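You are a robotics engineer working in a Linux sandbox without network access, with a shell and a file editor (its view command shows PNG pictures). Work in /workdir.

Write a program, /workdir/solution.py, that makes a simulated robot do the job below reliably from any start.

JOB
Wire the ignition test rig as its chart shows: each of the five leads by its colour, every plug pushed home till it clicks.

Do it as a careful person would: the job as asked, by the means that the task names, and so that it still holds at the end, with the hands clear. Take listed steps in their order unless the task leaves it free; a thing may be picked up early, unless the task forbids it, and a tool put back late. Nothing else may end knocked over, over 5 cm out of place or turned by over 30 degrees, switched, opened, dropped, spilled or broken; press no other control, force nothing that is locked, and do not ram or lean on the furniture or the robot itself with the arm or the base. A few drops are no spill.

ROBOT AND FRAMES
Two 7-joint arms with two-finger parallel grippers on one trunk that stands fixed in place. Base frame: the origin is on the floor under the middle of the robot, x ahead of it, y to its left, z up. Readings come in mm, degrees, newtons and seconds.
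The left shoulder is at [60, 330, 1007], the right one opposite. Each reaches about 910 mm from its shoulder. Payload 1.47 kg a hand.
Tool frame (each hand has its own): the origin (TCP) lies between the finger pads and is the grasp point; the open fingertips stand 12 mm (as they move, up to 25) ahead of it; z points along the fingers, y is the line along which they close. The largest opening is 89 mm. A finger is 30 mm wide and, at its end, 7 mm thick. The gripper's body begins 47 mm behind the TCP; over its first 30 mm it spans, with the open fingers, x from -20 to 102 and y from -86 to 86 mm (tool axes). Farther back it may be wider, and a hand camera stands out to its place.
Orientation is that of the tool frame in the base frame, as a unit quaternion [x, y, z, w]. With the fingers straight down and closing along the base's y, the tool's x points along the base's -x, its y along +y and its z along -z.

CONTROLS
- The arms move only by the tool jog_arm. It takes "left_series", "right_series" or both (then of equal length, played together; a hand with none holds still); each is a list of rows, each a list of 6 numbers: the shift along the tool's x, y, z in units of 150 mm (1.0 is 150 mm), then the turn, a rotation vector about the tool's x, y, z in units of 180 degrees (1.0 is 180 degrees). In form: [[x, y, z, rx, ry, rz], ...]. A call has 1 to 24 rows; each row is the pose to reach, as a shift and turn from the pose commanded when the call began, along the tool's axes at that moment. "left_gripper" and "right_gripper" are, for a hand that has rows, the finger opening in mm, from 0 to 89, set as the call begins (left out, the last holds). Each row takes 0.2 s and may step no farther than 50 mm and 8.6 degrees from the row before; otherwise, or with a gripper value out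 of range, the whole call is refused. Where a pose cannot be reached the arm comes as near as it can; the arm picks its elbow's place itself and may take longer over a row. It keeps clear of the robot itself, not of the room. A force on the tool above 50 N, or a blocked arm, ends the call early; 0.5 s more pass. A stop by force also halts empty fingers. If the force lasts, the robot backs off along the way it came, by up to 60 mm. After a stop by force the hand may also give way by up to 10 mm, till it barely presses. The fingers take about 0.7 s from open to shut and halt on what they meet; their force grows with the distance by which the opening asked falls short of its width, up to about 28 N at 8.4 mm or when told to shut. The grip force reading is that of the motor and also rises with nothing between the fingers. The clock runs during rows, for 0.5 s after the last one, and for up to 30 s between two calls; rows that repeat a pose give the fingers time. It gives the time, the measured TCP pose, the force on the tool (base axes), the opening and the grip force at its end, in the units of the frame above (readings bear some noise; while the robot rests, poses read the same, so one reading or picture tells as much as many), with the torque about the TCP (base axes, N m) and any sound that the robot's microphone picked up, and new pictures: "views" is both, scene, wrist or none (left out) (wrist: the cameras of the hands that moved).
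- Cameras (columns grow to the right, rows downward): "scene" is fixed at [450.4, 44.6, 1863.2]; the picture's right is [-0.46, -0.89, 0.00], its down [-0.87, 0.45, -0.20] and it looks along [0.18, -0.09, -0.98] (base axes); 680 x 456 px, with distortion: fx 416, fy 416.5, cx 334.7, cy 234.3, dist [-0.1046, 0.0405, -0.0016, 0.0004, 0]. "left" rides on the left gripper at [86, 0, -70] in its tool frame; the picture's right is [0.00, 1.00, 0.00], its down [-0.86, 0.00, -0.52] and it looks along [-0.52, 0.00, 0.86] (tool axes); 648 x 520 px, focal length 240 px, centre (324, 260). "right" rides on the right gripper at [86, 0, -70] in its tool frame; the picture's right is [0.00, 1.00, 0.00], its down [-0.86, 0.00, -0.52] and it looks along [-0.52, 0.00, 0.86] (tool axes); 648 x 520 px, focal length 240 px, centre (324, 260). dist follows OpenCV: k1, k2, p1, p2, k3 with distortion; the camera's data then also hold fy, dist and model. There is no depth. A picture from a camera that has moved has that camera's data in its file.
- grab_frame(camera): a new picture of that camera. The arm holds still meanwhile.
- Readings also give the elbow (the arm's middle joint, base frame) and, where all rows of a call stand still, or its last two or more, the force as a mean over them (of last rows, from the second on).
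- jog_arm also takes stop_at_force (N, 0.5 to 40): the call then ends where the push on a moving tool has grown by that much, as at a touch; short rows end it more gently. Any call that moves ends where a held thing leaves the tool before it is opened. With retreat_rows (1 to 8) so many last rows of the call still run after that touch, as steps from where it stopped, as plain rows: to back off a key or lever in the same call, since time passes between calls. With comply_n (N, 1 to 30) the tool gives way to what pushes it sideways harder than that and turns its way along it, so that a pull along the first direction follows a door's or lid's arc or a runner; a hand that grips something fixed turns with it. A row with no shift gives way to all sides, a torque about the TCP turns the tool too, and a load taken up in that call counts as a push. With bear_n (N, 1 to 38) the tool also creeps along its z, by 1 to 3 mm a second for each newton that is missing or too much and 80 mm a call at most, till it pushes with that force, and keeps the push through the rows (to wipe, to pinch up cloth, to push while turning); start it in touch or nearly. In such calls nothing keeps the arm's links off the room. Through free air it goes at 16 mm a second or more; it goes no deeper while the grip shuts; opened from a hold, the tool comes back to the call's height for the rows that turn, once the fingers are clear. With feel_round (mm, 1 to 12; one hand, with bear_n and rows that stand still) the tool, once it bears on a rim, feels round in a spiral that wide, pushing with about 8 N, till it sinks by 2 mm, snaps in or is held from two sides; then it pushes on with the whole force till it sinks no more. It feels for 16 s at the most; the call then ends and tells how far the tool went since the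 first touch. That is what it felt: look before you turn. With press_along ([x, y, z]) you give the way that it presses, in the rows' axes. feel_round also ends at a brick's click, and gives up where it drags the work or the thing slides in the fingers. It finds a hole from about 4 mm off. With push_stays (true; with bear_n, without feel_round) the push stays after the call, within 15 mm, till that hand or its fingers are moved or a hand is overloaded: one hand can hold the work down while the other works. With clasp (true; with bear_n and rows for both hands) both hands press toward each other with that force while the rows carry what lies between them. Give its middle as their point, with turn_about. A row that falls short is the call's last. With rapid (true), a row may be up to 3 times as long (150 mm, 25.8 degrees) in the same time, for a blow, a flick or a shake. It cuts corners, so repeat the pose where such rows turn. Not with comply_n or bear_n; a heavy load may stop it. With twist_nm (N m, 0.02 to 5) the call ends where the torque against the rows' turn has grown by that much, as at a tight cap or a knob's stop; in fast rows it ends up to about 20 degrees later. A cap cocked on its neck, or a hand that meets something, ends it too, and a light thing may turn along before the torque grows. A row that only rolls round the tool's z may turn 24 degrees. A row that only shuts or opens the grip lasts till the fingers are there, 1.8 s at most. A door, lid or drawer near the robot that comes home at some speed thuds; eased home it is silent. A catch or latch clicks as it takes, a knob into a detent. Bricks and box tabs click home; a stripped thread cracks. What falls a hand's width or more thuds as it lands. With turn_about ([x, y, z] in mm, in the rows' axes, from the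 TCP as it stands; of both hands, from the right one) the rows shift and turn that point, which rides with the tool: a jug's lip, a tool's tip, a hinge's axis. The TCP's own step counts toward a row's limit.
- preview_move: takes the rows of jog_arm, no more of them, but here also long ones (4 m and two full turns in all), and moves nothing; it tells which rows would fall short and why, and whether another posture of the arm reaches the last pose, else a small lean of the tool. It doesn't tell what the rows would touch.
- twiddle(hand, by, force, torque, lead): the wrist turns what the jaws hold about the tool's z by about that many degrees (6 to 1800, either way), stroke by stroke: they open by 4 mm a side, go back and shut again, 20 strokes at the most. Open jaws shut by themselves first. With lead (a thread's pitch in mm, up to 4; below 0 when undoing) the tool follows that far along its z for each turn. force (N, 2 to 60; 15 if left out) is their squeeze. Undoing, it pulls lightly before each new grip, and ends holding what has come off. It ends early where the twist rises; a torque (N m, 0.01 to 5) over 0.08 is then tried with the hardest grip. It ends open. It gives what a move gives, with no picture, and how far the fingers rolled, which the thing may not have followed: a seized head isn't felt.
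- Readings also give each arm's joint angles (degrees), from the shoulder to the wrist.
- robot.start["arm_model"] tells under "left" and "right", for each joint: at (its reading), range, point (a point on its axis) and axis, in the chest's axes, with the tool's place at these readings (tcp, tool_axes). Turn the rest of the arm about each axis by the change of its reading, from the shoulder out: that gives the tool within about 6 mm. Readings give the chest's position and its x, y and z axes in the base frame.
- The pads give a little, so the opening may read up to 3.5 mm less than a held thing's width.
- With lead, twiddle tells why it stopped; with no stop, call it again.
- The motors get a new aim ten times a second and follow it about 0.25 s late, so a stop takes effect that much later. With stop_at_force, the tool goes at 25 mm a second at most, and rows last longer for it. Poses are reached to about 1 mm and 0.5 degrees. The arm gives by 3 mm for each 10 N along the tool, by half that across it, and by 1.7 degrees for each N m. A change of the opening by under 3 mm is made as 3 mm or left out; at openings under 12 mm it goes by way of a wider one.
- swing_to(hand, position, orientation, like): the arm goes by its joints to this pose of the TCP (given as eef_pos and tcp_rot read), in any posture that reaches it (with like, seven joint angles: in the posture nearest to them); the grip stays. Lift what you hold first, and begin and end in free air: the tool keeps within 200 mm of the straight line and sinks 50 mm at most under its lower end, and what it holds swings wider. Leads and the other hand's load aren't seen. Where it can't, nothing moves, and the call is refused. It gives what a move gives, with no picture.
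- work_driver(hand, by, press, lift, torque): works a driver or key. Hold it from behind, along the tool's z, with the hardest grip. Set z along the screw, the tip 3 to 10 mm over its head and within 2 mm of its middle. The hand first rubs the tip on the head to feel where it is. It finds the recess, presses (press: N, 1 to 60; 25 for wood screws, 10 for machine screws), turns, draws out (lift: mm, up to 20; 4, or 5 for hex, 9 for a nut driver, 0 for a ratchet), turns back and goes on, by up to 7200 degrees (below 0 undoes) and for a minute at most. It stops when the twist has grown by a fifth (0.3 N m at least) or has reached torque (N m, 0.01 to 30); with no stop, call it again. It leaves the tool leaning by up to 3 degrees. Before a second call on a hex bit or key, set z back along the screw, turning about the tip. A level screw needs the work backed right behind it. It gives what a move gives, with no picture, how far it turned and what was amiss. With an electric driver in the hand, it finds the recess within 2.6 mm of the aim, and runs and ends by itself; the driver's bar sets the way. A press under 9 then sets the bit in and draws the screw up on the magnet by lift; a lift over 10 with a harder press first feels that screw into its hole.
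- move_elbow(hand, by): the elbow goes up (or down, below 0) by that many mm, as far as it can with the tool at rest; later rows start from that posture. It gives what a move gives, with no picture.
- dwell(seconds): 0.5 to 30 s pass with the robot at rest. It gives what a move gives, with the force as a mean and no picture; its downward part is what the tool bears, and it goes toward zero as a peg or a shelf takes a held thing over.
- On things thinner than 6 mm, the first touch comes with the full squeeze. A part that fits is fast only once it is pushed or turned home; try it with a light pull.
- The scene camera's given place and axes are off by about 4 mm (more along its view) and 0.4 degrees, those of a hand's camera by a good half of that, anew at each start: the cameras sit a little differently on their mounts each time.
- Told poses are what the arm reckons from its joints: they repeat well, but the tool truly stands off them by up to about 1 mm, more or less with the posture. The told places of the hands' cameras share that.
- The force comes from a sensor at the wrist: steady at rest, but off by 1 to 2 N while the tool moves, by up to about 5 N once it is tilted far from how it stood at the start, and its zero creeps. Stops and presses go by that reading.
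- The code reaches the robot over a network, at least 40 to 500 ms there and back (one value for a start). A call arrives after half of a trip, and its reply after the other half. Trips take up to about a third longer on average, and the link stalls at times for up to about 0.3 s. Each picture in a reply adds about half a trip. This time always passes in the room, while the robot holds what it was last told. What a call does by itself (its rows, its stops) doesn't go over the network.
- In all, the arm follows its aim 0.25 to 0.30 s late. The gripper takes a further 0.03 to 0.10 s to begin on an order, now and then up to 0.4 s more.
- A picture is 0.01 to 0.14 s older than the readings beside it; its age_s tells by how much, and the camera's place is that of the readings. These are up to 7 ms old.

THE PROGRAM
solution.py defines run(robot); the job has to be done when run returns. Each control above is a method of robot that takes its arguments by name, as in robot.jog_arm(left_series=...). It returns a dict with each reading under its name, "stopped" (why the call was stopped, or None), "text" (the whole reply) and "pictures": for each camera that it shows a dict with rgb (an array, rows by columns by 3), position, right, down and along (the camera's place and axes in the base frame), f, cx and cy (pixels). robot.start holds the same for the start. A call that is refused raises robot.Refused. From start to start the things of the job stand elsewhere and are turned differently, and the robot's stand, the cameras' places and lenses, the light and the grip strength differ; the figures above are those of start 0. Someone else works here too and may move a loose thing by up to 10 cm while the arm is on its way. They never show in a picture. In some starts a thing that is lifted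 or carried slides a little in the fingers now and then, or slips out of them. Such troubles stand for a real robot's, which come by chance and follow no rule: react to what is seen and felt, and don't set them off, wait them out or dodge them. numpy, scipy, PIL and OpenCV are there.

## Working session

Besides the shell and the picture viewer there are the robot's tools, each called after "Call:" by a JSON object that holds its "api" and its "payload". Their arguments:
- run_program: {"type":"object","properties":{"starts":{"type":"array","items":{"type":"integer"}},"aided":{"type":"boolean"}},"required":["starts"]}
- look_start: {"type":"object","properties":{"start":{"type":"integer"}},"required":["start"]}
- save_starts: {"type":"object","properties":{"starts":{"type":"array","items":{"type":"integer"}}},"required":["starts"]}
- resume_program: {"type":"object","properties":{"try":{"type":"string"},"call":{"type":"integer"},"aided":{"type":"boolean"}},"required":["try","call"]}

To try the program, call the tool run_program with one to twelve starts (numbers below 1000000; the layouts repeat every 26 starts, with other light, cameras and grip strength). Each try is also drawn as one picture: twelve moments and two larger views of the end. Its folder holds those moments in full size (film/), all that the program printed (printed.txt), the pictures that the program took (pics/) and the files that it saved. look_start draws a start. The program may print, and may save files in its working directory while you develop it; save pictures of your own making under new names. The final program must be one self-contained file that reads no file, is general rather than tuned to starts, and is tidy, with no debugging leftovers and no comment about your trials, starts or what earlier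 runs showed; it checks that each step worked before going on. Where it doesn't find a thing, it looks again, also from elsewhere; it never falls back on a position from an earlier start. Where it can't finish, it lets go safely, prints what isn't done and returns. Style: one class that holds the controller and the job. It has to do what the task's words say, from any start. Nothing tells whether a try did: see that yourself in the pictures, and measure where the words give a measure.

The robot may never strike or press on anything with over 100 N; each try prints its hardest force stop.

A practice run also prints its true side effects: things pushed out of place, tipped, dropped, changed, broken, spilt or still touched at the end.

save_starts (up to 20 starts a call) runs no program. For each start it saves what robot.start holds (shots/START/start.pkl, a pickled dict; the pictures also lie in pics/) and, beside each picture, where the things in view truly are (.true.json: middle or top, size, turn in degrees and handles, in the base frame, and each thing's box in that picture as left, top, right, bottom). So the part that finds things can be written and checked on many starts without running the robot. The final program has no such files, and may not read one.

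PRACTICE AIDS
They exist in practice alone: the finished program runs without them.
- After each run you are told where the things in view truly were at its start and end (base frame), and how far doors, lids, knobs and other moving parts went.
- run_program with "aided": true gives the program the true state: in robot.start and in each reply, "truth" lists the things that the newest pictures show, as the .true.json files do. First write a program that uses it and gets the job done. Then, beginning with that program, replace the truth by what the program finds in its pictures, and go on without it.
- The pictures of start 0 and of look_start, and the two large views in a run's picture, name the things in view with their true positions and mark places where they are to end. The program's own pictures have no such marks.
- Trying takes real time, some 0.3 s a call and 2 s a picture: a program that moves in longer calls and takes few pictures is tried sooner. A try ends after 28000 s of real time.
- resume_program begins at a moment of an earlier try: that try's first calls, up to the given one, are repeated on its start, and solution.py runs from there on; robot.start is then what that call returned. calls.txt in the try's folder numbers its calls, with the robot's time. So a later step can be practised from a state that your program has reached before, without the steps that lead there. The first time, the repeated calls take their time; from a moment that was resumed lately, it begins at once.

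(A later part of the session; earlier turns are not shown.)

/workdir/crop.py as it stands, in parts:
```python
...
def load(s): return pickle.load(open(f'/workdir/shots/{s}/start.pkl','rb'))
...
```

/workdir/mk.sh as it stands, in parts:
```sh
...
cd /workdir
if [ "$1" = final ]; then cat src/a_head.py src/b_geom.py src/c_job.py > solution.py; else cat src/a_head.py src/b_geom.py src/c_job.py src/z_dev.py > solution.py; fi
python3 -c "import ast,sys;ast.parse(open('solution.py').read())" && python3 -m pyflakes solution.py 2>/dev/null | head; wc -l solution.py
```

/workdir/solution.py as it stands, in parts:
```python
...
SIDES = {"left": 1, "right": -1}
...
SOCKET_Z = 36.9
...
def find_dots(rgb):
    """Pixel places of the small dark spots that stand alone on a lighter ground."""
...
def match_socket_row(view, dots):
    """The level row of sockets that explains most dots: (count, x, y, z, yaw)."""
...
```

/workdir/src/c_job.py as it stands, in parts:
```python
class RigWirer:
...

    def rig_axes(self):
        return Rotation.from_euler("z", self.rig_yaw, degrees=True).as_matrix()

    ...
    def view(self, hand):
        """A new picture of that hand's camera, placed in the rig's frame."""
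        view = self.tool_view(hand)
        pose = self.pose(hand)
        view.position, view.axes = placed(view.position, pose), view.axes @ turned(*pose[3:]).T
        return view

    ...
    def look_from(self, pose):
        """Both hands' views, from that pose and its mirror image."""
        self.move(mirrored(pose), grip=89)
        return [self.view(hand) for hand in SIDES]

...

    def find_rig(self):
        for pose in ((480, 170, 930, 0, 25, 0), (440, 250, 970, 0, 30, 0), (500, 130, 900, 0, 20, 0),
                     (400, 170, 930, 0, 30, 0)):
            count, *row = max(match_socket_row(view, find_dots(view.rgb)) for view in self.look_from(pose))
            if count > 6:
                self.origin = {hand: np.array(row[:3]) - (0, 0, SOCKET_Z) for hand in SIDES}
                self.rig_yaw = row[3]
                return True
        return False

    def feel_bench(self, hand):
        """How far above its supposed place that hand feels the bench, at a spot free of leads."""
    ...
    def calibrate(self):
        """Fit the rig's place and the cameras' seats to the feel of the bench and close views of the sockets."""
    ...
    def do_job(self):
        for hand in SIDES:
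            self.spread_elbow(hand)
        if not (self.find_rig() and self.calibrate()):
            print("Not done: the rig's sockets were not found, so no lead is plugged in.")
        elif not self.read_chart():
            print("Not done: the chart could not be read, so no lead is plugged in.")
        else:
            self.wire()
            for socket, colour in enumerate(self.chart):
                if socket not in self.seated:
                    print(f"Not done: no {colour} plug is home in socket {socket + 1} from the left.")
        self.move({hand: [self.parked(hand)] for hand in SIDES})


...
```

View /workdir/v/a.png

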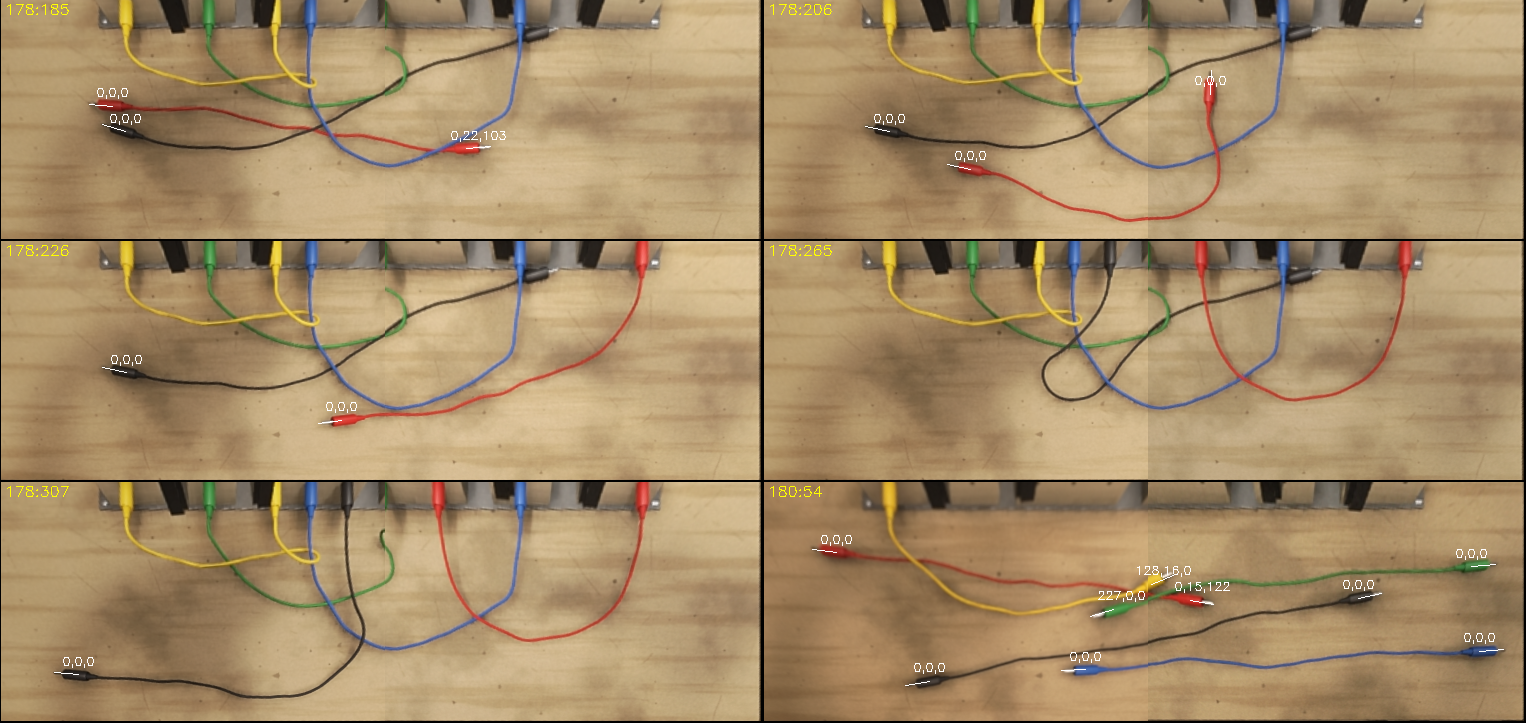

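```bash
cd /workdir; python3 - <<'EOF'
def sub(f,a,b):
    s=open(f).read(); assert s.count(a)==1,(a,s.count(a)); open(f,'w').write(s.replace(a,b))
sub('src/c_job.py','''    def find_rig(self):
        for pose in''','''    def find_rig(self):
        """Look for the row of sockets from one pose after another, till close views bear a sighting out."""
        for pose in''')
sub('src/c_job.py','''            count, *row = max(match_socket_row(view, find_dots(view.rgb)) for view in self.look_from(pose))
            if count > 6:
                self.origin = {hand: np.array(row[:3]) - (0, 0, SOCKET_Z) for hand in SIDES}
                self.rig_yaw = row[3]
                return True
        return False
''','''            count, *row = max(match_socket_row(view, find_dots(view.rgb)) for view in self.look_from(pose))
            if count > 6:
                self.set_frame(np.array(row[:3]) - (0, 0, SOCKET_Z), row[3])
                if self.calibrate():
                    return True
                self.set_frame(np.zeros(3), 0.0)
        return False
''')
sub('src/c_job.py','''    def rig_axes(self):
''','''    def set_frame(self, origin, yaw):
        """Take the rig to stand at that place in the robot's base frame, turned so far."""
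        self.origin = {hand: origin for hand in SIDES}
        self.rig_yaw = yaw
        self.postures.clear()

    def rig_axes(self):
''')
sub('src/c_job.py','if not (self.find_rig() and self.calibrate()):','if not self.find_rig():')
EOF
./mk.sh final; python3 lint.py; grep -n "self.origin" solution.py; grep -n "print(\|open(\|import " solution.py; tail -22 solution.py; md5sum solution.py; cp solution.py final_v7.py
```

```text
1280 solution.py
unused top: []
unused methods: []
stored never read: []
long lines: []
words: []
505:        self.origin = {hand: np.zeros(3) for hand in SIDES}
521:        self.origin = {hand: origin for hand in SIDES}
529:        place = (self.readings[f"{hand}_eef_pos"] - self.origin[hand]) @ self.rig_axes()
602:        return self.origin[hand] + self.rig_axes() @ place - SHOULDER * (1, SIDES[hand], 1)
618:        place = (np.array([400.0, 420.0 * SIDES[hand], 1000.0]) - self.origin[hand]) @ self.rig_axes()
706:            self.origin[hand] = self.origin[hand] + self.rig_axes() @ (fit[:3] + of_hand(fit, hand)[:3])
7:from collections import Counter
8:from itertools import combinations, product
9:from types import SimpleNamespace
11:import cv2
12:import numpy as np
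13:from scipy import ndimage, optimize
14:from scipy.spatial.transform import Rotation
1268:            print("Not done: the rig's sockets were not found, so no lead is plugged in.")
1270:            print("Not done: the chart could not be read, so no lead is plugged in.")
1275:                    print(f"Not done: no {colour} plug is home in socket {socket + 1} from the left.")
            elif idle > len(STATIONS):
                self.lay_anew(min(filter(self.sockets, COLOURS), key=self.relaid.__getitem__))
                idle = 0
        self.check_seats()

    def do_job(self):
        for hand in SIDES:
            self.spread_elbow(hand)
        if not self.find_rig():
            print("Not done: the rig's sockets were not found, so no lead is plugged in.")
        elif not self.read_chart():
            print("Not done: the chart could not be read, so no lead is plugged in.")
        else:
            self.wire()
            for socket, colour in enumerate(self.chart):
                if socket not in self.seated:
                    print(f"Not done: no {colour} plug is home in socket {socket + 1} from the left.")
        self.move({hand: [self.parked(hand)] for hand in SIDES})


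def run(robot):
    RigWirer(robot).do_job()
a743298c357f88ceaf4426d75e169f85  solution.py
```

Call:
{"api": "run_program", "payload": {"starts": [168,171,172,174,175,176,177,179,181,731,90210,500003]}}

```text
start 168: the program ran to its end; ended at 999 s after 356 calls; force stops 0; side effects: none; picture: runs/031_start168/film.png
truly, at the start (base frame, mm): black lead middle [455.0, 14.0, 742.0]; black plug middle [435.0, 287.0, 746.0], turned 4.0 degrees; black plug middle [454.0, -259.0, 746.0], turned 172.0 degrees; blue lead middle [487.0, -92.0, 742.0]; blue plug middle [500.0, 156.0, 746.0], turned -4.0 degrees; blue plug middle [472.0, -341.0, 746.0], turned 174.0 degrees; red lead middle [515.0, 101.0, 742.0]; red plug middle [507.0, 326.0, 746.0], turned 1.0 degrees; red plug middle [520.0, -125.0, 746.0], turned -179.0 degrees; green lead middle [647.0, -231.0, 742.0]; green plug middle [648.0, -3.0, 746.0], turned -1.0 degrees; green plug middle [643.0, -458.0, 746.0], turned 179.0 degrees; yellow lead middle [625.0, 68.0, 743.0]; yellow plug middle [617.0, 263.0, 746.0], turned 2.0 degrees; yellow plug middle [631.0, -126.0, 746.0], turned -178.0 degrees
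truly, at the end (base frame, mm): black lead middle [539.0, -139.0, 756.0]; black plug middle [662.0, 25.0, 777.0], turned 100.0 degrees; black plug middle [662.0, -300.0, 777.0], turned 169.0 degrees; blue lead middle [546.0, -71.0, 756.0]; blue plug middle [662.0, 65.0, 777.0], turned 145.0 degrees; blue plug middle [662.0, -208.0, 777.0], turned -95.0 degrees; red lead middle [553.0, -228.0, 756.0]; red plug middle [662.0, -117.0, 777.0], turned 92.0 degrees; red plug middle [662.0, -344.0, 777.0], turned -133.0 degrees; green lead middle [553.0, 62.0, 755.0]; green plug middle [662.0, 178.0, 777.0], turned 93.0 degrees; green plug middle [662.0, -53.0, 777.0], turned -153.0 degrees; yellow lead middle [564.0, 185.0, 756.0]; yellow plug middle [662.0, 270.0, 777.0], turned 136.0 degrees; yellow plug middle [662.0, 105.0, 777.0], turned -92.0 degrees

start 171: the program ran to its end; ended at 2778 s after 1049 calls; force stops 0; side effects: none; picture: runs/031_start171/film.png
truly, at the start (base frame, mm): black lead middle [476.0, 148.0, 742.0]; black plug middle [472.0, 422.0, 746.0], turned 1.0 degrees; black plug middle [479.0, -127.0, 746.0], turned -179.0 degrees; blue lead middle [559.0, 13.0, 743.0]; blue plug middle [568.0, 256.0, 746.0], turned 11.0 degrees; blue plug middle [538.0, -233.0, 746.0], turned 177.0 degrees; red lead middle [560.0, 238.0, 742.0]; red plug middle [565.0, 463.0, 746.0], turned -2.0 degrees; red plug middle [557.0, 13.0, 746.0], turned 172.0 degrees; green lead middle [606.0, -42.0, 746.0]; green plug middle [651.0, 173.0, 747.0], turned 148.0 degrees; green plug middle [627.0, -266.0, 746.0], turned -170.0 degrees; yellow lead middle [630.0, 255.0, 743.0]; yellow plug middle [648.0, 449.0, 746.0], turned -6.0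 degrees; yellow plug middle [610.0, 61.0, 746.0], turned 172.0 degrees
truly, at the end (base frame, mm): black lead middle [540.0, 14.0, 753.0]; black plug middle [662.0, 175.0, 777.0], turned 109.0 degrees; black plug middle [662.0, -150.0, 776.0], turned -139.0 degrees; blue lead middle [589.0, 112.0, 759.0]; blue plug middle [662.0, 215.0, 777.0], turned 91.0 degrees; blue plug middle [662.0, -58.0, 777.0], turned -118.0 degrees; red lead middle [556.0, -85.0, 754.0]; red plug middle [662.0, 33.0, 777.0], turned 161.0 degrees; red plug middle [662.0, -194.0, 776.0], turned 110.0 degrees; green lead middle [567.0, 237.0, 762.0]; green plug middle [662.0, 328.0, 777.0], turned 91.0 degrees; green plug middle [662.0, 97.0, 777.0], turned -90.0 degrees; yellow lead middle [570.0, 310.0, 769.0]; yellow plug middle [662.0, 420.0, 777.0], turned 92.0 degrees; yellow plug middle [662.0, 255.0, 777.0], turned -113.0 degrees; orange shop t-shirt middle [708.0, -516.0, 784.0], its own corners (two of the hem, then the upper outer ends) [[700.0, -423.0, 743.0], [726.0, -527.0, 742.0], [579.0, -436.0, 752.0], [767.0, -448.0, 741.0]], the middle of its top edge [676.0, -627.0, 745.0], 12% lying open

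start 172: the program ran to its end; ended at 1564 s after 574 calls; force stops 0; side effects: none; picture: runs/031_start172/film.png
truly, at the start (base frame, mm): black lead middle [604.0, -26.0, 742.0]; black plug middle [613.0, 248.0, 746.0], turned -2.0 degrees; black plug middle [593.0, -301.0, 746.0], turned 178.0 degrees; blue lead middle [529.0, -92.0, 742.0]; blue plug middle [538.0, 156.0, 746.0], turned -2.0 degrees; blue plug middle [519.0, -340.0, 746.0], turned 178.0 degrees; red lead middle [564.0, 161.0, 742.0]; red plug middle [535.0, 384.0, 746.0], turned 7.0 degrees; red plug middle [587.0, -63.0, 746.0], turned -176.0 degrees; green lead middle [630.0, -81.0, 743.0]; green plug middle [603.0, 145.0, 747.0], turned 90.0 degrees; green plug middle [654.0, -307.0, 746.0], turned -174.0 degrees; yellow lead middle [661.0, 96.0, 743.0]; yellow plug middle [645.0, 290.0, 746.0], turned 4.0 degrees; yellow plug middle [675.0, -98.0, 746.0], turned -176.0 degrees
truly, at the end (base frame, mm): black lead middle [616.0, -156.0, 759.0]; black plug middle [712.0, 25.0, 777.0], turned 91.0 degrees; black plug middle [712.0, -300.0, 777.0], turned -127.0 degrees; blue lead middle [625.0, -90.0, 770.0]; blue plug middle [712.0, 65.0, 777.0], turned 93.0 degrees; blue plug middle [712.0, -208.0, 777.0], turned -93.0 degrees; red lead middle [603.0, -229.0, 758.0]; red plug middle [712.0, -117.0, 777.0], turned 136.0 degrees; red plug middle [712.0, -344.0, 777.0], turned 157.0 degrees; green lead middle [603.0, 66.0, 758.0]; green plug middle [712.0, -53.0, 777.0], turned -74.0 degrees; green plug middle [712.0, 178.0, 777.0], turned 87.0 degrees; yellow lead middle [622.0, 161.0, 760.0]; yellow plug middle [712.0, 270.0, 777.0], turned 126.0 degrees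; yellow plug middle [712.0, 105.0, 777.0], turned -103.0 degrees

start 174: the program ran to its end; ended at 1012 s after 370 calls; force stops 0; side effects: none; picture: runs/031_start174/film.png
truly, at the start (base frame, mm): black lead middle [438.0, 7.0, 742.0]; black plug middle [436.0, 282.0, 746.0], turned 0.0 degrees; black plug middle [439.0, -267.0, 746.0], turned -180.0 degrees; blue lead middle [573.0, -21.0, 742.0]; blue plug middle [503.0, 214.0, 746.0], turned 16.0 degrees; blue plug middle [598.0, -266.0, 746.0], turned -174.0 degrees; red lead middle [545.0, 125.0, 743.0]; red plug middle [546.0, 348.0, 746.0], turned 7.0 degrees; red plug middle [534.0, -100.0, 746.0], turned -178.0 degrees; green lead middle [622.0, -159.0, 742.0]; green plug middle [651.0, 66.0, 746.0], turned -16.0 degrees; green plug middle [610.0, -385.0, 746.0], turned 176.0 degrees; yellow lead middle [632.0, 118.0, 743.0]; yellow plug middle [642.0, 312.0, 746.0], turned -2.0 degrees; yellow plug middle [613.0, -75.0, 746.0], turned 172.0 degrees
truly, at the end (base frame, mm): black lead middle [563.0, -162.0, 754.0]; black plug middle [662.0, 25.0, 777.0], turned 100.0 degrees; black plug middle [662.0, -300.0, 777.0], turned -126.0 degrees; blue lead middle [561.0, -51.0, 753.0]; blue plug middle [662.0, 65.0, 777.0], turned 92.0 degrees; blue plug middle [662.0, -208.0, 777.0], turned 133.0 degrees; red lead middle [565.0, -206.0, 754.0]; red plug middle [662.0, -117.0, 777.0], turned 91.0 degrees; red plug middle [662.0, -344.0, 777.0], turned -94.0 degrees; green lead middle [583.0, 22.0, 759.0]; green plug middle [662.0, 178.0, 777.0], turned -180.0 degrees; green plug middle [662.0, -53.0, 777.0], turned -123.0 degrees; yellow lead middle [569.0,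 170.0, 758.0]; yellow plug middle [662.0, 270.0, 777.0], turned 114.0 degrees; yellow plug middle [662.0, 105.0, 777.0], turned -90.0 degrees

start 175: the program ran to its end; ended at 942 s after 358 calls; force stops 0; side effects: none; picture: runs/031_start175/film.png
truly, at the start (base frame, mm): black lead middle [519.0, 111.0, 743.0]; black plug middle [550.0, 383.0, 746.0], turned 170.0 degrees; black plug middle [484.0, -160.0, 746.0], turned 172.0 degrees; blue lead middle [517.0, -8.0, 744.0]; blue plug middle [548.0, 237.0, 747.0], turned -8.0 degrees; blue plug middle [487.0, -254.0, 746.0], turned -7.0 degrees; red lead middle [539.0, 256.0, 742.0]; red plug middle [592.0, 475.0, 746.0], turned -13.0 degrees; red plug middle [487.0, 37.0, 746.0], turned 167.0 degrees; green lead middle [621.0, -58.0, 742.0]; green plug middle [617.0, 170.0, 746.0], turned 0.0 degrees; green plug middle [623.0, -285.0, 746.0], turned -180.0 degrees; yellow lead middle [616.0, 200.0, 743.0]; yellow plug middle [661.0, 389.0, 746.0], turned -14.0 degrees; yellow plug middle [570.0, 11.0, 746.0], turned 166.0 degrees
truly, at the end (base frame, mm): black lead middle [590.0, 16.0, 754.0]; black plug middle [712.0, 175.0, 777.0], turned 112.0 degrees; black plug middle [712.0, -150.0, 776.0], turned -176.0 degrees; blue lead middle [596.0, 75.0, 756.0]; blue plug middle [712.0, 215.0, 777.0], turned -160.0 degrees; blue plug middle [712.0, -58.0, 777.0], turned -94.0 degrees; red lead middle [604.0, -80.0, 754.0]; red plug middle [712.0, 33.0, 777.0], turned 93.0 degrees; red plug middle [712.0, -194.0, 777.0], turned -172.0 degrees; green lead middle [661.0, 174.0, 752.0]; green plug middle [712.0, 328.0, 776.0], turned -150.0 degrees; green plug middle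 [712.0, 97.0, 777.0], turned -96.0 degrees; yellow lead middle [661.0, 299.0, 755.0]; yellow plug middle [712.0, 420.0, 777.0], turned -166.0 degrees; yellow plug middle [712.0, 255.0, 777.0], turned -96.0 degrees; orange shop t-shirt middle [758.0, -516.0, 784.0], its own corners (two of the hem, then the upper outer ends) [[750.0, -423.0, 743.0], [776.0, -527.0, 742.0], [629.0, -436.0, 752.0], [817.0, -448.0, 741.0]], the middle of its top edge [726.0, -627.0, 745.0], 12% lying open

start 176: the program ran to its end; ended at 880 s after 349 calls; force stops 0; side effects: none; picture: runs/031_start176/film.png
truly, at the start (base frame, mm): black lead middle [395.0, -20.0, 742.0]; black plug middle [398.0, 255.0, 746.0], turned -1.0 degrees; black plug middle [390.0, -294.0, 746.0], turned 179.0 degrees; blue lead middle [425.0, -190.0, 742.0]; blue plug middle [435.0, 58.0, 746.0], turned -3.0 degrees; blue plug middle [413.0, -438.0, 746.0], turned 177.0 degrees; red lead middle [459.0, 155.0, 742.0]; red plug middle [413.0, 375.0, 746.0], turned 12.0 degrees; red plug middle [504.0, -66.0, 746.0], turned -168.0 degrees; green lead middle [524.0, -173.0, 742.0]; green plug middle [519.0, 55.0, 746.0], turned 1.0 degrees; green plug middle [528.0, -400.0, 746.0], turned -179.0 degrees; yellow lead middle [577.0, 100.0, 743.0]; yellow plug middle [590.0, 294.0, 746.0], turned -4.0 degrees; yellow plug middle [562.0, -94.0, 746.0], turned 176.0 degrees
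truly, at the end (base frame, mm): black lead middle [490.0, -136.0, 754.0]; black plug middle [612.0, 25.0, 777.0], turned 95.0 degrees; black plug middle [612.0, -300.0, 777.0], turned -174.0 degrees; blue lead middle [496.0, -70.0, 758.0]; blue plug middle [612.0, 65.0, 777.0], turned -176.0 degrees; blue plug middle [612.0, -208.0, 777.0], turned -95.0 degrees; red lead middle [503.0, -229.0, 756.0]; red plug middle [612.0, -117.0, 777.0], turned 93.0 degrees; red plug middle [612.0, -344.0, 777.0], turned -148.0 degrees; green lead middle [503.0, 58.0, 756.0]; green plug middle [612.0, 178.0, 777.0], turned -102.0 degrees; green plug middle [612.0, -53.0, 777.0], turned -100.0 degrees; yellow lead middle [513.0, 186.0, 757.0]; yellow plug middle [612.0, 270.0, 777.0], turned -93.0 degrees; yellow plug middle [612.0, 105.0, 777.0], turned -92.0 degrees; orange shop t-shirt middle [658.0, -666.0, 784.0], its own corners (two of the hem, then the upper outer ends) [[650.0, -573.0, 743.0], [676.0, -677.0, 742.0], [529.0, -586.0, 752.0], [717.0, -598.0, 741.0]], the middle of its top edge [626.0, -777.0, 745.0], 12% lying open

start 177: the program ran to its end; ended at 1252 s after 460 calls; force stops 0; side effects: none; picture: runs/031_start177/film.png
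truly, at the start (base frame, mm): black lead middle [434.0, -13.0, 742.0]; black plug middle [430.0, 261.0, 746.0], turned 1.0 degrees; black plug middle [437.0, -288.0, 746.0], turned -179.0 degrees; blue lead middle [551.0, -141.0, 742.0]; blue plug middle [567.0, 107.0, 746.0], turned -4.0 degrees; blue plug middle [533.0, -389.0, 746.0], turned 176.0 degrees; red lead middle [512.0, -7.0, 742.0]; red plug middle [499.0, 218.0, 746.0], turned 3.0 degrees; red plug middle [524.0, -232.0, 746.0], turned -177.0 degrees; green lead middle [640.0, -220.0, 742.0]; green plug middle [644.0, 8.0, 746.0], turned -1.0 degrees; green plug middle [635.0, -447.0, 746.0], turned 179.0 degrees; yellow lead middle [618.0, -16.0, 743.0]; yellow plug middle [635.0, 178.0, 746.0], turned -5.0 degrees; yellow plug middle [600.0, -209.0, 746.0], turned 175.0 degrees
truly, at the end (base frame, mm): black lead middle [540.0, -189.0, 754.0]; black plug middle [662.0, -25.0, 776.0], turned 164.0 degrees; black plug middle [662.0, -350.0, 776.0], turned 145.0 degrees; blue lead middle [546.0, -128.0, 756.0]; blue plug middle [662.0, 15.0, 777.0], turned 93.0 degrees; blue plug middle [662.0, -258.0, 777.0], turned -94.0 degrees; red lead middle [552.0, -281.0, 757.0]; red plug middle [662.0, -167.0, 776.0], turned 92.0 degrees; red plug middle [662.0, -394.0, 776.0], turned -153.0 degrees; green lead middle [575.0, 39.0, 759.0]; green plug middle [662.0, 128.0, 777.0], turned -92.0 degrees; green plug middle [662.0, -103.0, 777.0], turned -165.0 degrees; yellow lead middle [572.0, 108.0, 769.0]; yellow plug middle [662.0, 220.0, 777.0], turned -97.0 degrees; yellow plug middle [662.0, 55.0, 777.0], turned -113.0 degrees

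start 179: the program ran to its end; ended at 989 s after 401 calls; force stops 0; side effects: none; picture: runs/031_start179/film.png
truly, at the start (base frame, mm): black lead middle [488.0, -33.0, 745.0]; black plug middle [437.0, 232.0, 746.0], turned 176.0 degrees; black plug middle [544.0, -297.0, 746.0], turned -178.0 degrees; blue lead middle [493.0, -135.0, 742.0]; blue plug middle [485.0, 113.0, 746.0], turned 2.0 degrees; blue plug middle [500.0, -384.0, 746.0], turned -179.0 degrees; red lead middle [527.0, 101.0, 742.0]; red plug middle [512.0, 322.0, 746.0], turned 7.0 degrees; red plug middle [548.0, -119.0, 746.0], turned 180.0 degrees; green lead middle [606.0, -102.0, 742.0]; green plug middle [586.0, 125.0, 746.0], turned 5.0 degrees; green plug middle [625.0, -329.0, 746.0], turned -175.0 degrees; yellow lead middle [602.0, 114.0, 743.0]; yellow plug middle [579.0, 307.0, 746.0], turned 7.0 degrees; yellow plug middle [625.0, -79.0, 746.0], turned -173.0 degrees
truly, at the end (base frame, mm): black lead middle [540.0, -95.0, 755.0]; black plug middle [662.0, 75.0, 777.0], turned 90.0 degrees; black plug middle [662.0, -250.0, 777.0], turned -90.0 degrees; blue lead middle [546.0, -23.0, 757.0]; blue plug middle [662.0, 115.0, 777.0], turned 122.0 degrees; blue plug middle [662.0, -158.0, 777.0], turned -95.0 degrees; red lead middle [553.0, -178.0, 758.0]; red plug middle [662.0, -67.0, 777.0], turned -93.0 degrees; red plug middle [662.0, -294.0, 776.0], turned -157.0 degrees; green lead middle [576.0, 71.0, 759.0]; green plug middle [662.0, 228.0, 777.0], turned 103.0 degrees; green plug middle [662.0, -3.0, 777.0], turned -94.0 degrees; yellow lead middle [564.0, 232.0, 757.0]; yellow plug middle [662.0, 320.0, 777.0], turned 120.0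 degrees; yellow plug middle [662.0, 155.0, 777.0], turned -91.0 degrees; orange shop t-shirt middle [708.0, -616.0, 784.0], its own corners (two of the hem, then the upper outer ends) [[700.0, -523.0, 743.0], [726.0, -627.0, 742.0], [579.0, -536.0, 752.0], [767.0, -548.0, 741.0]], the middle of its top edge [676.0, -727.0, 745.0], 12% lying open

start 181: the program ran to its end; ended at 1125 s after 425 calls; force stops 0; side effects: none; picture: runs/031_start181/film.png
truly, at the start (base frame, mm): black lead middle [449.0, 51.0, 742.0]; black plug middle [444.0, 325.0, 746.0], turned 1.0 degrees; black plug middle [452.0, -224.0, 746.0], turned -179.0 degrees; blue lead middle [500.0, -111.0, 742.0]; blue plug middle [483.0, 137.0, 746.0], turned 4.0 degrees; blue plug middle [516.0, -359.0, 746.0], turned -176.0 degrees; red lead middle [541.0, 212.0, 742.0]; red plug middle [546.0, 437.0, 746.0], turned -1.0 degrees; red plug middle [535.0, -14.0, 746.0], turned 178.0 degrees; green lead middle [603.0, 16.0, 742.0]; green plug middle [586.0, 242.0, 746.0], turned 4.0 degrees; green plug middle [618.0, -211.0, 746.0], turned -176.0 degrees; yellow lead middle [617.0, 184.0, 743.0]; yellow plug middle [600.0, 378.0, 746.0], turned 5.0 degrees; yellow plug middle [634.0, -10.0, 746.0], turned -175.0 degrees
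truly, at the end (base frame, mm): black lead middle [540.0, -34.0, 753.0]; black plug middle [662.0, 125.0, 777.0], turned 164.0 degrees; black plug middle [662.0, -200.0, 777.0], turned 99.0 degrees; blue lead middle [546.0, 27.0, 756.0]; blue plug middle [662.0, 165.0, 776.0], turned 141.0 degrees; blue plug middle [662.0, -108.0, 777.0], turned -93.0 degrees; red lead middle [553.0, -126.0, 756.0]; red plug middle [662.0, -17.0, 777.0], turned 129.0 degrees; red plug middle [662.0, -244.0, 777.0], turned 176.0 degrees; green lead middle [560.0, 161.0, 756.0]; green plug middle [662.0, 278.0, 777.0], turned -142.0 degrees; green plug middle [662.0, 47.0, 777.0], turned -92.0 degrees; yellow lead middle [563.0, 288.0, 757.0]; yellow plug middle [662.0, 370.0, 777.0], turned 171.0 degrees; yellow plug middle [662.0, 205.0, 776.0], turned -94.0 degrees; orange shop t-shirt middle [708.0, -566.0, 784.0], its own corners (two of the hem, then the upper outer ends) [[700.0, -473.0, 743.0], [726.0, -577.0, 742.0], [579.0, -486.0, 752.0], [767.0, -498.0, 741.0]], the middle of its top edge [676.0, -677.0, 745.0], 12% lying open

start 731: the program ran to its end; ended at 1111 s after 420 calls; force stops 0; side effects: none; picture: runs/031_start731/film.png
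truly, at the start (base frame, mm): black lead middle [421.0, 65.0, 742.0]; black plug middle [433.0, 339.0, 746.0], turned -3.0 degrees; black plug middle [407.0, -209.0, 746.0], turned 177.0 degrees; blue lead middle [460.0, -100.0, 742.0]; blue plug middle [444.0, 148.0, 746.0], turned -2.0 degrees; blue plug middle [486.0, -347.0, 746.0], turned -174.0 degrees; red lead middle [472.0, 230.0, 742.0]; red plug middle [438.0, 453.0, 746.0], turned 8.0 degrees; red plug middle [504.0, 7.0, 746.0], turned -172.0 degrees; green lead middle [555.0, -88.0, 742.0]; green plug middle [539.0, 139.0, 746.0], turned 3.0 degrees; green plug middle [568.0, -315.0, 746.0], turned -177.0 degrees; yellow lead middle [572.0, 183.0, 743.0]; yellow plug middle [571.0, 378.0, 746.0], turned 0.0 degrees; yellow plug middle [571.0, -11.0, 746.0], turned 180.0 degrees
truly, at the end (base frame, mm): black lead middle [490.0, -86.0, 754.0]; black plug middle [612.0, 75.0, 777.0], turned 96.0 degrees; black plug middle [612.0, -250.0, 776.0], turned -146.0 degrees; blue lead middle [496.0, -23.0, 758.0]; blue plug middle [612.0, 115.0, 777.0], turned 110.0 degrees; blue plug middle [612.0, -158.0, 777.0], turned -157.0 degrees; red lead middle [503.0, -178.0, 756.0]; red plug middle [612.0, -67.0, 776.0], turned -114.0 degrees; red plug middle [612.0, -294.0, 777.0], turned -144.0 degrees; green lead middle [502.0, 107.0, 756.0]; green plug middle [612.0, 228.0, 776.0], turned 163.0 degrees; green plug middle [612.0, -3.0, 777.0], turned -94.0 degrees; yellow lead middle [514.0, 230.0, 757.0]; yellow plug middle [612.0, 320.0, 776.0], turned -120.0 degrees; yellow plug middle [612.0, 155.0, 776.0], turned -94.0 degrees; orange shop t-shirt middle [658.0, -616.0, 784.0], its own corners (two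 of the hem, then the upper outer ends) [[650.0, -523.0, 743.0], [676.0, -627.0, 742.0], [529.0, -536.0, 752.0], [717.0, -548.0, 741.0]], the middle of its top edge [626.0, -727.0, 745.0], 12% lying open

start 90210: the program ran to its end; ended at 1179 s after 417 calls; force stops 0; side effects: none; picture: runs/031_start90210/film.png
truly, at the start (base frame, mm): black lead middle [604.0, -26.0, 742.0]; black plug middle [613.0, 248.0, 746.0], turned -2.0 degrees; black plug middle [593.0, -301.0, 746.0], turned 178.0 degrees; blue lead middle [529.0, -92.0, 742.0]; blue plug middle [538.0, 156.0, 746.0], turned -2.0 degrees; blue plug middle [519.0, -340.0, 746.0], turned 178.0 degrees; red lead middle [564.0, 161.0, 742.0]; red plug middle [535.0, 384.0, 746.0], turned 7.0 degrees; red plug middle [587.0, -63.0, 746.0], turned -176.0 degrees; green lead middle [630.0, -81.0, 743.0]; green plug middle [603.0, 145.0, 747.0], turned 90.0 degrees; green plug middle [654.0, -307.0, 746.0], turned -174.0 degrees; yellow lead middle [661.0, 96.0, 743.0]; yellow plug middle [645.0, 290.0, 746.0], turned 4.0 degrees; yellow plug middle [675.0, -98.0, 746.0], turned -176.0 degrees
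truly, at the end (base frame, mm): black lead middle [590.0, -135.0, 753.0]; black plug middle [712.0, 25.0, 777.0], turned 96.0 degrees; black plug middle [712.0, -300.0, 777.0], turned -162.0 degrees; blue lead middle [622.0, -103.0, 755.0]; blue plug middle [712.0, 65.0, 777.0], turned 93.0 degrees; blue plug middle [712.0, -208.0, 777.0], turned -93.0 degrees; red lead middle [634.0, -194.0, 759.0]; red plug middle [712.0, -117.0, 777.0], turned 94.0 degrees; red plug middle [712.0, -344.0, 777.0], turned -178.0 degrees; green lead middle [628.0, 34.0, 756.0]; green plug middle [712.0, 178.0, 777.0], turned 137.0 degrees; green plug middle [712.0, -53.0, 777.0], turned -92.0 degrees; yellow lead middle [613.0, 185.0, 756.0]; yellow plug middle [712.0, 270.0, 777.0], turned 141.0 degrees; yellow plug middle [712.0, 105.0, 776.0], turned -108.0 degrees

start 500003: the program ran to its end; ended at 986 s after 399 calls; force stops 0; side effects: none; picture: runs/031_start500003/film.png
truly, at the start (base frame, mm): black lead middle [488.0, -33.0, 745.0]; black plug middle [437.0, 232.0, 746.0], turned 176.0 degrees; black plug middle [544.0, -297.0, 746.0], turned -178.0 degrees; blue lead middle [493.0, -135.0, 742.0]; blue plug middle [485.0, 113.0, 746.0], turned 2.0 degrees; blue plug middle [500.0, -384.0, 746.0], turned -179.0 degrees; red lead middle [527.0, 101.0, 742.0]; red plug middle [512.0, 322.0, 746.0], turned 7.0 degrees; red plug middle [548.0, -119.0, 746.0], turned 180.0 degrees; green lead middle [606.0, -102.0, 742.0]; green plug middle [586.0, 125.0, 746.0], turned 5.0 degrees; green plug middle [625.0, -329.0, 746.0], turned -175.0 degrees; yellow lead middle [602.0, 114.0, 743.0]; yellow plug middle [579.0, 307.0, 746.0],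 turned 7.0 degrees; yellow plug middle [625.0, -79.0, 746.0], turned -173.0 degrees
truly, at the end (base frame, mm): black lead middle [547.0, -80.0, 757.0]; black plug middle [662.0, 75.0, 776.0], turned 90.0 degrees; blue lead middle [547.0, -23.0, 754.0]; blue plug middle [662.0, 115.0, 776.0], turned -163.0 degrees; blue plug middle [662.0, -158.0, 777.0], turned -101.0 degrees; red lead middle [566.0, -189.0, 760.0]; red plug middle [662.0, -67.0, 777.0], turned 88.0 degrees; red plug middle [662.0, -294.0, 776.0], turned -163.0 degrees; green lead middle [576.0, 70.0, 766.0]; green plug middle [662.0, 228.0, 777.0], turned 125.0 degrees; green plug middle [662.0, -3.0, 777.0], turned -94.0 degrees; yellow lead middle [563.0, 235.0, 757.0]; yellow plug middle [662.0, 320.0, 777.0], turned 134.0 degrees; yellow plug middle [662.0, 155.0, 776.0], turned -91.0 degrees; orange shop t-shirt middle [708.0, -616.0, 784.0], its own corners (two of the hem, then the upper outer ends) [[700.0, -523.0, 743.0], [726.0, -627.0, 742.0], [579.0, -536.0, 752.0], [767.0, -548.0, 741.0]], the middle of its top edge [676.0, -727.0, 745.0], 12% lying open
```

```bash
cd /workdir; ls runs/031_start171; head -c 900 runs/031_start171/calls.txt; echo; ls runs/031_start171/pics/*.png | wc -l; ls runs/031_start500003/pics/*.png | tail -4; cat runs/031_*/printed.txt | head; grep -c -i "thud\|left the tool" runs/031_*/calls.txt
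```

```text
calls.txt
film
film.png
pics
printed.txt
solution.py
1 4.2 s swing_to
2 7.9 s swing_to
3 10.2 s jog_arm
4 10.6 s grab_frame
5 11.1 s grab_frame
6 14.5 s jog_arm
7 14.9 s grab_frame
8 15.5 s grab_frame
9 18.8 s jog_arm
10 22.1 s jog_arm
11 24.1 s jog_arm
12 27.0 s jog_arm
13 30.3 s jog_arm
14 32.3 s jog_arm
15 34.5 s jog_arm
16 34.9 s grab_frame
17 35.4 s grab_frame
18 37.5 s jog_arm
19 37.9 s grab_frame
20 38.3 s grab_frame
21 41.5 s jog_arm
22 41.8 s grab_frame
23 42.3 s grab_frame
24 45.0 s jog_arm
25 45.4 s grab_frame
26 46.0 s grab_frame
27 49.4 s jog_arm
28 49.7 s grab_frame
29 50.3 s grab_frame
30 56.0 s jog_arm
31 56.3 s grab_frame
32 56.8 s grab_frame
33 61.7 s jog_arm
34 62.1 s grab_frame
35 62.6 s grab_frame
36 67.6 s jog_arm
37 67.9 s grab_frame
38 69.8 s jog_arm
39 72.8 s jog_arm
40 74.2 s jog_arm
41 75.9 s jog_arm
42 91.4 s jog_arm
43 112.7 s jog_arm
44 131.2 s jog_arm
45 137.6 s jog_arm
46 137.9 s grab_frame
47 139.6 s jog_ar
269
runs/031_start500003/pics/444_left.png
runs/031_start500003/pics/445_right.png
runs/031_start500003/pics/447_left.png
runs/031_start500003/pics/448_right.png
runs/031_start168/calls.txt:0
runs/031_start171/calls.txt:0
runs/031_start172/calls.txt:0
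runs/031_start174/calls.txt:0
runs/031_start175/calls.txt:0
runs/031_start176/calls.txt:0
runs/031_start177/calls.txt:0
runs/031_start179/calls.txt:0
runs/031_start181/calls.txt:0
runs/031_start500003/calls.txt:0
runs/031_start731/calls.txt:0
runs/031_start90210/calls.txt:0
```

View /workdir/runs/031_start171/film.png

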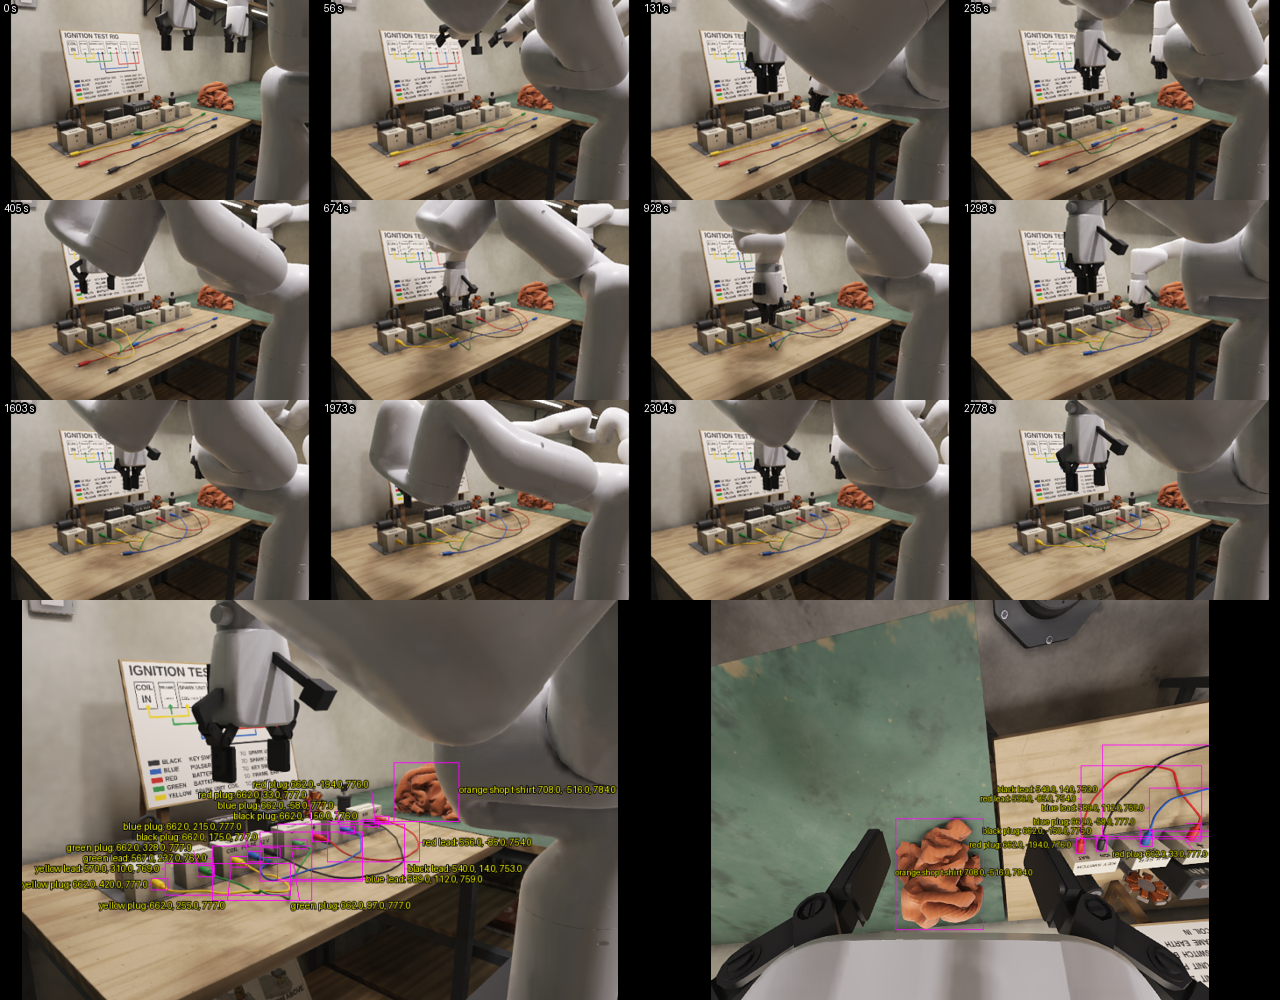

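```bash
cd /workdir; python3 - <<'EOF'
import glob,json,re,cv2,numpy as np
d='runs/031_start171'
calls=[l.split() for l in open(d+'/calls.txt')]
grabs=[(int(c[0]),float(c[1])) for c in calls if c[3]=='grab_frame']
pics=sorted(p for p in glob.glob(d+'/pics/*.png') if not '/000_' in p)
pics.sort(key=lambda p:int(re.search(r'(\d+)_\w+\.png',p)[1]))
print(len(grabs),len(pics))
last=None;out=[]
for (n,t),p in zip(grabs,pics):
    j=json.load(open(p[:-4]+'.json'))
    if 1100<t<2450:
        out.append(f"{n}@{t:.0f}{p.split('_')[-1][0]}{np.round(j['position']).astype(int).tolist()}".replace(' ',''))
print(' '.join(o for o in out if 'r[' not in o or True)[:5200])
a=[cv2.imread(f'runs/031_start500003/pics/{n}.png') for n in ('444_left','445_right')]
cv2.imwrite('v/b.png',np.hstack([x[::-1,::-1] for x in a]))
EOF
```

```text
266 266
357@1140l[543,-42,867] 367@1170l[440,295,1051] 368@1170r[438,-68,1050] 370@1173l[400,365,1012] 371@1173r[398,-139,1010] 373@1177l[506,250,916] 375@1181l[441,295,1051] 376@1182r[438,-68,1051] 378@1184l[401,366,1012] 379@1184r[398,-139,1010] 385@1203r[535,-58,866] 396@1235l[540,345,982] 397@1235r[538,-119,980] 399@1238l[540,216,981] 400@1239r[539,10,980] 404@1248l[440,296,1051] 405@1248r[439,-69,1051] 407@1251l[400,365,1012] 408@1251r[398,-138,1010] 410@1255l[505,252,915] 419@1277l[440,295,1052] 420@1278r[438,-69,1050] 426@1297r[535,-58,866] 439@1331l[540,345,981] 440@1332r[538,-119,980] 442@1334l[539,216,982] 443@1335r[538,11,980] 453@1363l[541,346,982] 454@1364r[538,-118,980] 456@1366l[540,215,980] 457@1367r[538,10,980] 459@1369l[440,296,1051] 460@1370r[438,-69,1051] 466@1389r[535,-57,865] 477@1420l[540,345,981] 478@1421r[538,-120,980] 480@1424l[540,216,982] 481@1424r[538,11,979] 483@1427l[441,296,1052] 484@1428r[439,-69,1051] 490@1447r[536,-57,866]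 501@1477l[540,345,982] 502@1478r[538,-120,981] 504@1480l[540,216,982] 505@1481r[539,11,980] 507@1484l[440,296,1051] 508@1484r[438,-69,1051] 514@1503r[535,-58,865] 519@1511r[537,-58,866] 530@1539l[540,345,981] 531@1540r[538,-118,980] 533@1542l[540,216,982] 534@1543r[538,11,981] 536@1546l[440,296,1051] 537@1546r[438,-70,1050] 543@1565r[536,-58,866] 554@1596l[540,346,981] 555@1597r[538,-119,981] 557@1600l[540,215,981] 558@1600r[539,11,980] 560@1603l[440,296,1052] 561@1604r[439,-68,1050] 563@1607l[493,238,914] 565@1611l[440,295,1051] 566@1611r[437,-69,1050] 572@1630r[536,-57,866] 583@1661l[540,346,981] 584@1662r[538,-119,982] 586@1664l[540,215,983] 587@1665r[538,11,980] 589@1668l[440,295,1051] 590@1668r[438,-68,1051] 596@1687r[535,-58,866] 601@1695r[539,-57,866] 613@1728l[540,346,981] 614@1729r[538,-120,980] 616@1731l[540,216,982] 617@1732r[539,11,980] 619@1735l[439,295,1050] 620@1735r[439,-68,1051] 622@1739l[491,239,914] 626@1749l[440,295,1052] 627@1749r[438,-70,1050] 633@1769r[537,-57,866] 643@1796l[540,345,981] 644@1796r[538,-119,980] 646@1799l[540,216,982] 647@1799r[539,11,980] 649@1802l[440,296,1051] 650@1803r[438,-69,1050] 656@1822r[535,-58,866] 667@1852l[541,345,982] 668@1853r[538,-120,980] 670@1855l[539,216,980] 671@1856r[538,11,980] 673@1858l[441,297,1051] 674@1859r[438,-70,1051] 676@1863l[501,265,916] 678@1866l[440,295,1051] 679@1867r[438,-68,1050] 685@1886r[536,-58,865] 696@1916l[540,345,981] 697@1917r[538,-119,981] 699@1920l[539,216,982] 700@1920r[538,10,980] 702@1923l[441,297,1052] 703@1924r[439,-68,1051] 709@1942r[535,-57,865] 720@1973l[540,344,982] 721@1974r[538,-119,981] 723@1976l[540,217,982] 724@1977r[538,11,980] 726@1979l[440,296,1052] 727@1980r[439,-68,1051] 729@1984l[501,264,914] 731@1988l[439,297,1051] 732@1988r[439,-68,1050] 738@2007r[536,-58,866] 749@2038l[540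,345,982] 750@2039r[538,-120,981] 752@2041l[540,215,982] 753@2042r[539,11,980] 755@2045l[439,296,1050] 756@2045r[438,-68,1051] 762@2064r[536,-57,866] 773@2094l[540,345,981] 774@2095r[538,-119,981] 776@2098l[539,215,981] 777@2098r[538,11,980] 779@2101l[440,296,1051] 780@2101r[438,-69,1050] 782@2105l[492,243,915] 784@2109l[440,296,1051] 785@2109r[440,-68,1050] 791@2128r[536,-58,866] 802@2159l[541,345,982] 803@2160r[538,-119,981] 805@2162l[539,216,981] 806@2163r[538,11,980] 810@2170l[441,297,1052] 811@2170r[438,-68,1050] 817@2189r[536,-57,866] 822@2198r[538,-58,866] 833@2228l[541,346,981] 834@2229r[538,-119,981] 836@2232l[540,215,982] 837@2232r[539,11,980] 839@2235l[440,296,1051] 840@2236r[438,-68,1050] 842@2240l[500,261,914] 844@2244l[440,295,1052] 845@2244r[439,-69,1050] 851@2263r[536,-58,866] 862@2294l[541,346,981] 863@2295r[538,-120,980] 865@2297l[539,216,982] 866@2298r[539,12,980] 870@2304l[441,296,1052] 871@2305r[438,-70,1050] 877@2324r[536,-57,866] 888@2355l[539,345,981] 889@2355r[539,-119,980] 891@2358l[540,216,983] 892@2359r[538,11,981] 894@2362l[440,296,1052] 895@2362r[437,-68,1050] 897@2366l[488,242,915] 906@2389l[440,296,1052] 907@2389r[437,-68,1050] 909@2393l[505,265,914] 923@2433l[440,297,1051] 924@2433r[438,-69,1050] 926@2437l[514,244,914]
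```

View /workdir/v/b.png

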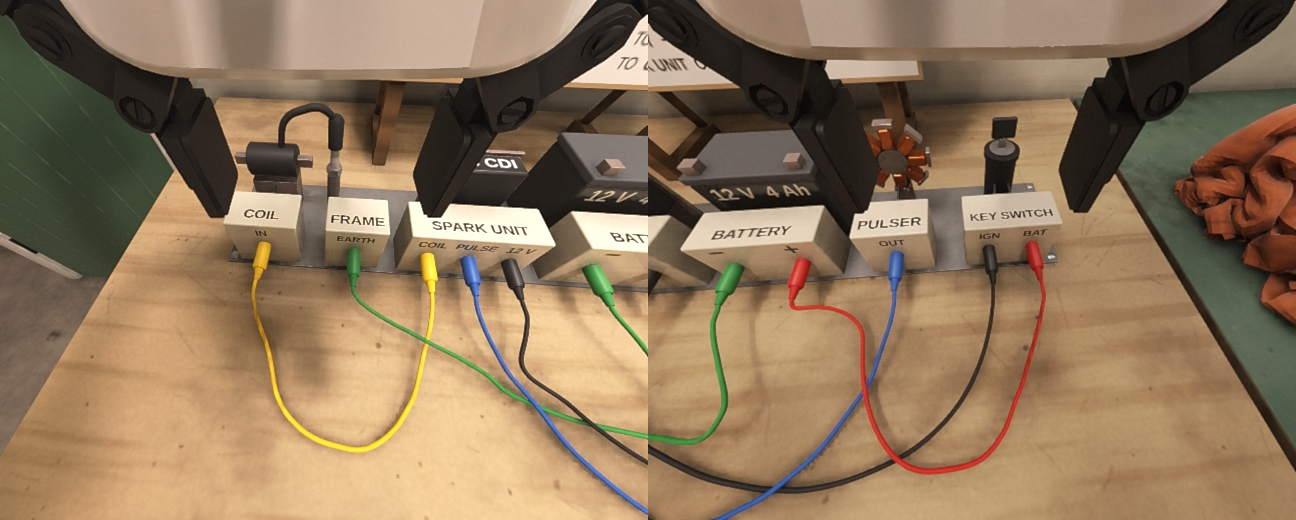

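```bash
cd /workdir; cat > seef.py <<'EOF'
"""pictures of a run without dev log: seef.py run n,n,... [cols]"""
import glob,re,cv2,sys,numpy as np
d='/workdir/runs/'+sys.argv[1]
calls=[l.split() for l in open(d+'/calls.txt')]
grabs=[int(c[0]) for c in calls if c[3]=='grab_frame']
pics=sorted((p for p in glob.glob(d+'/pics/*.png') if not '/000_' in p),key=lambda p:int(re.search(r'(\d+)_\w+\.png',p)[1]))
pm=dict(zip(grabs,pics)); ims=[]
for n in map(int,sys.argv[2].split(',')):
    im=np.ascontiguousarray(cv2.imread(pm[n])[::-1,::-1]); cv2.putText(im,str(n),(4,20),0,0.7,(0,255,255),2); ims.append(im)
c=int(sys.argv[3]) if len(sys.argv)>3 else 3
ims+=[np.zeros_like(ims[0])]*(-len(ims)%c)
cv2.imwrite('/workdir/v/a.png',np.vstack([np.hstack(ims[i:i+c]) for i in range(0,len(ims),c)]))
EOF
python3 seef.py 031_start171 367,373,410,419,563,897
```

```text
(no output)
```

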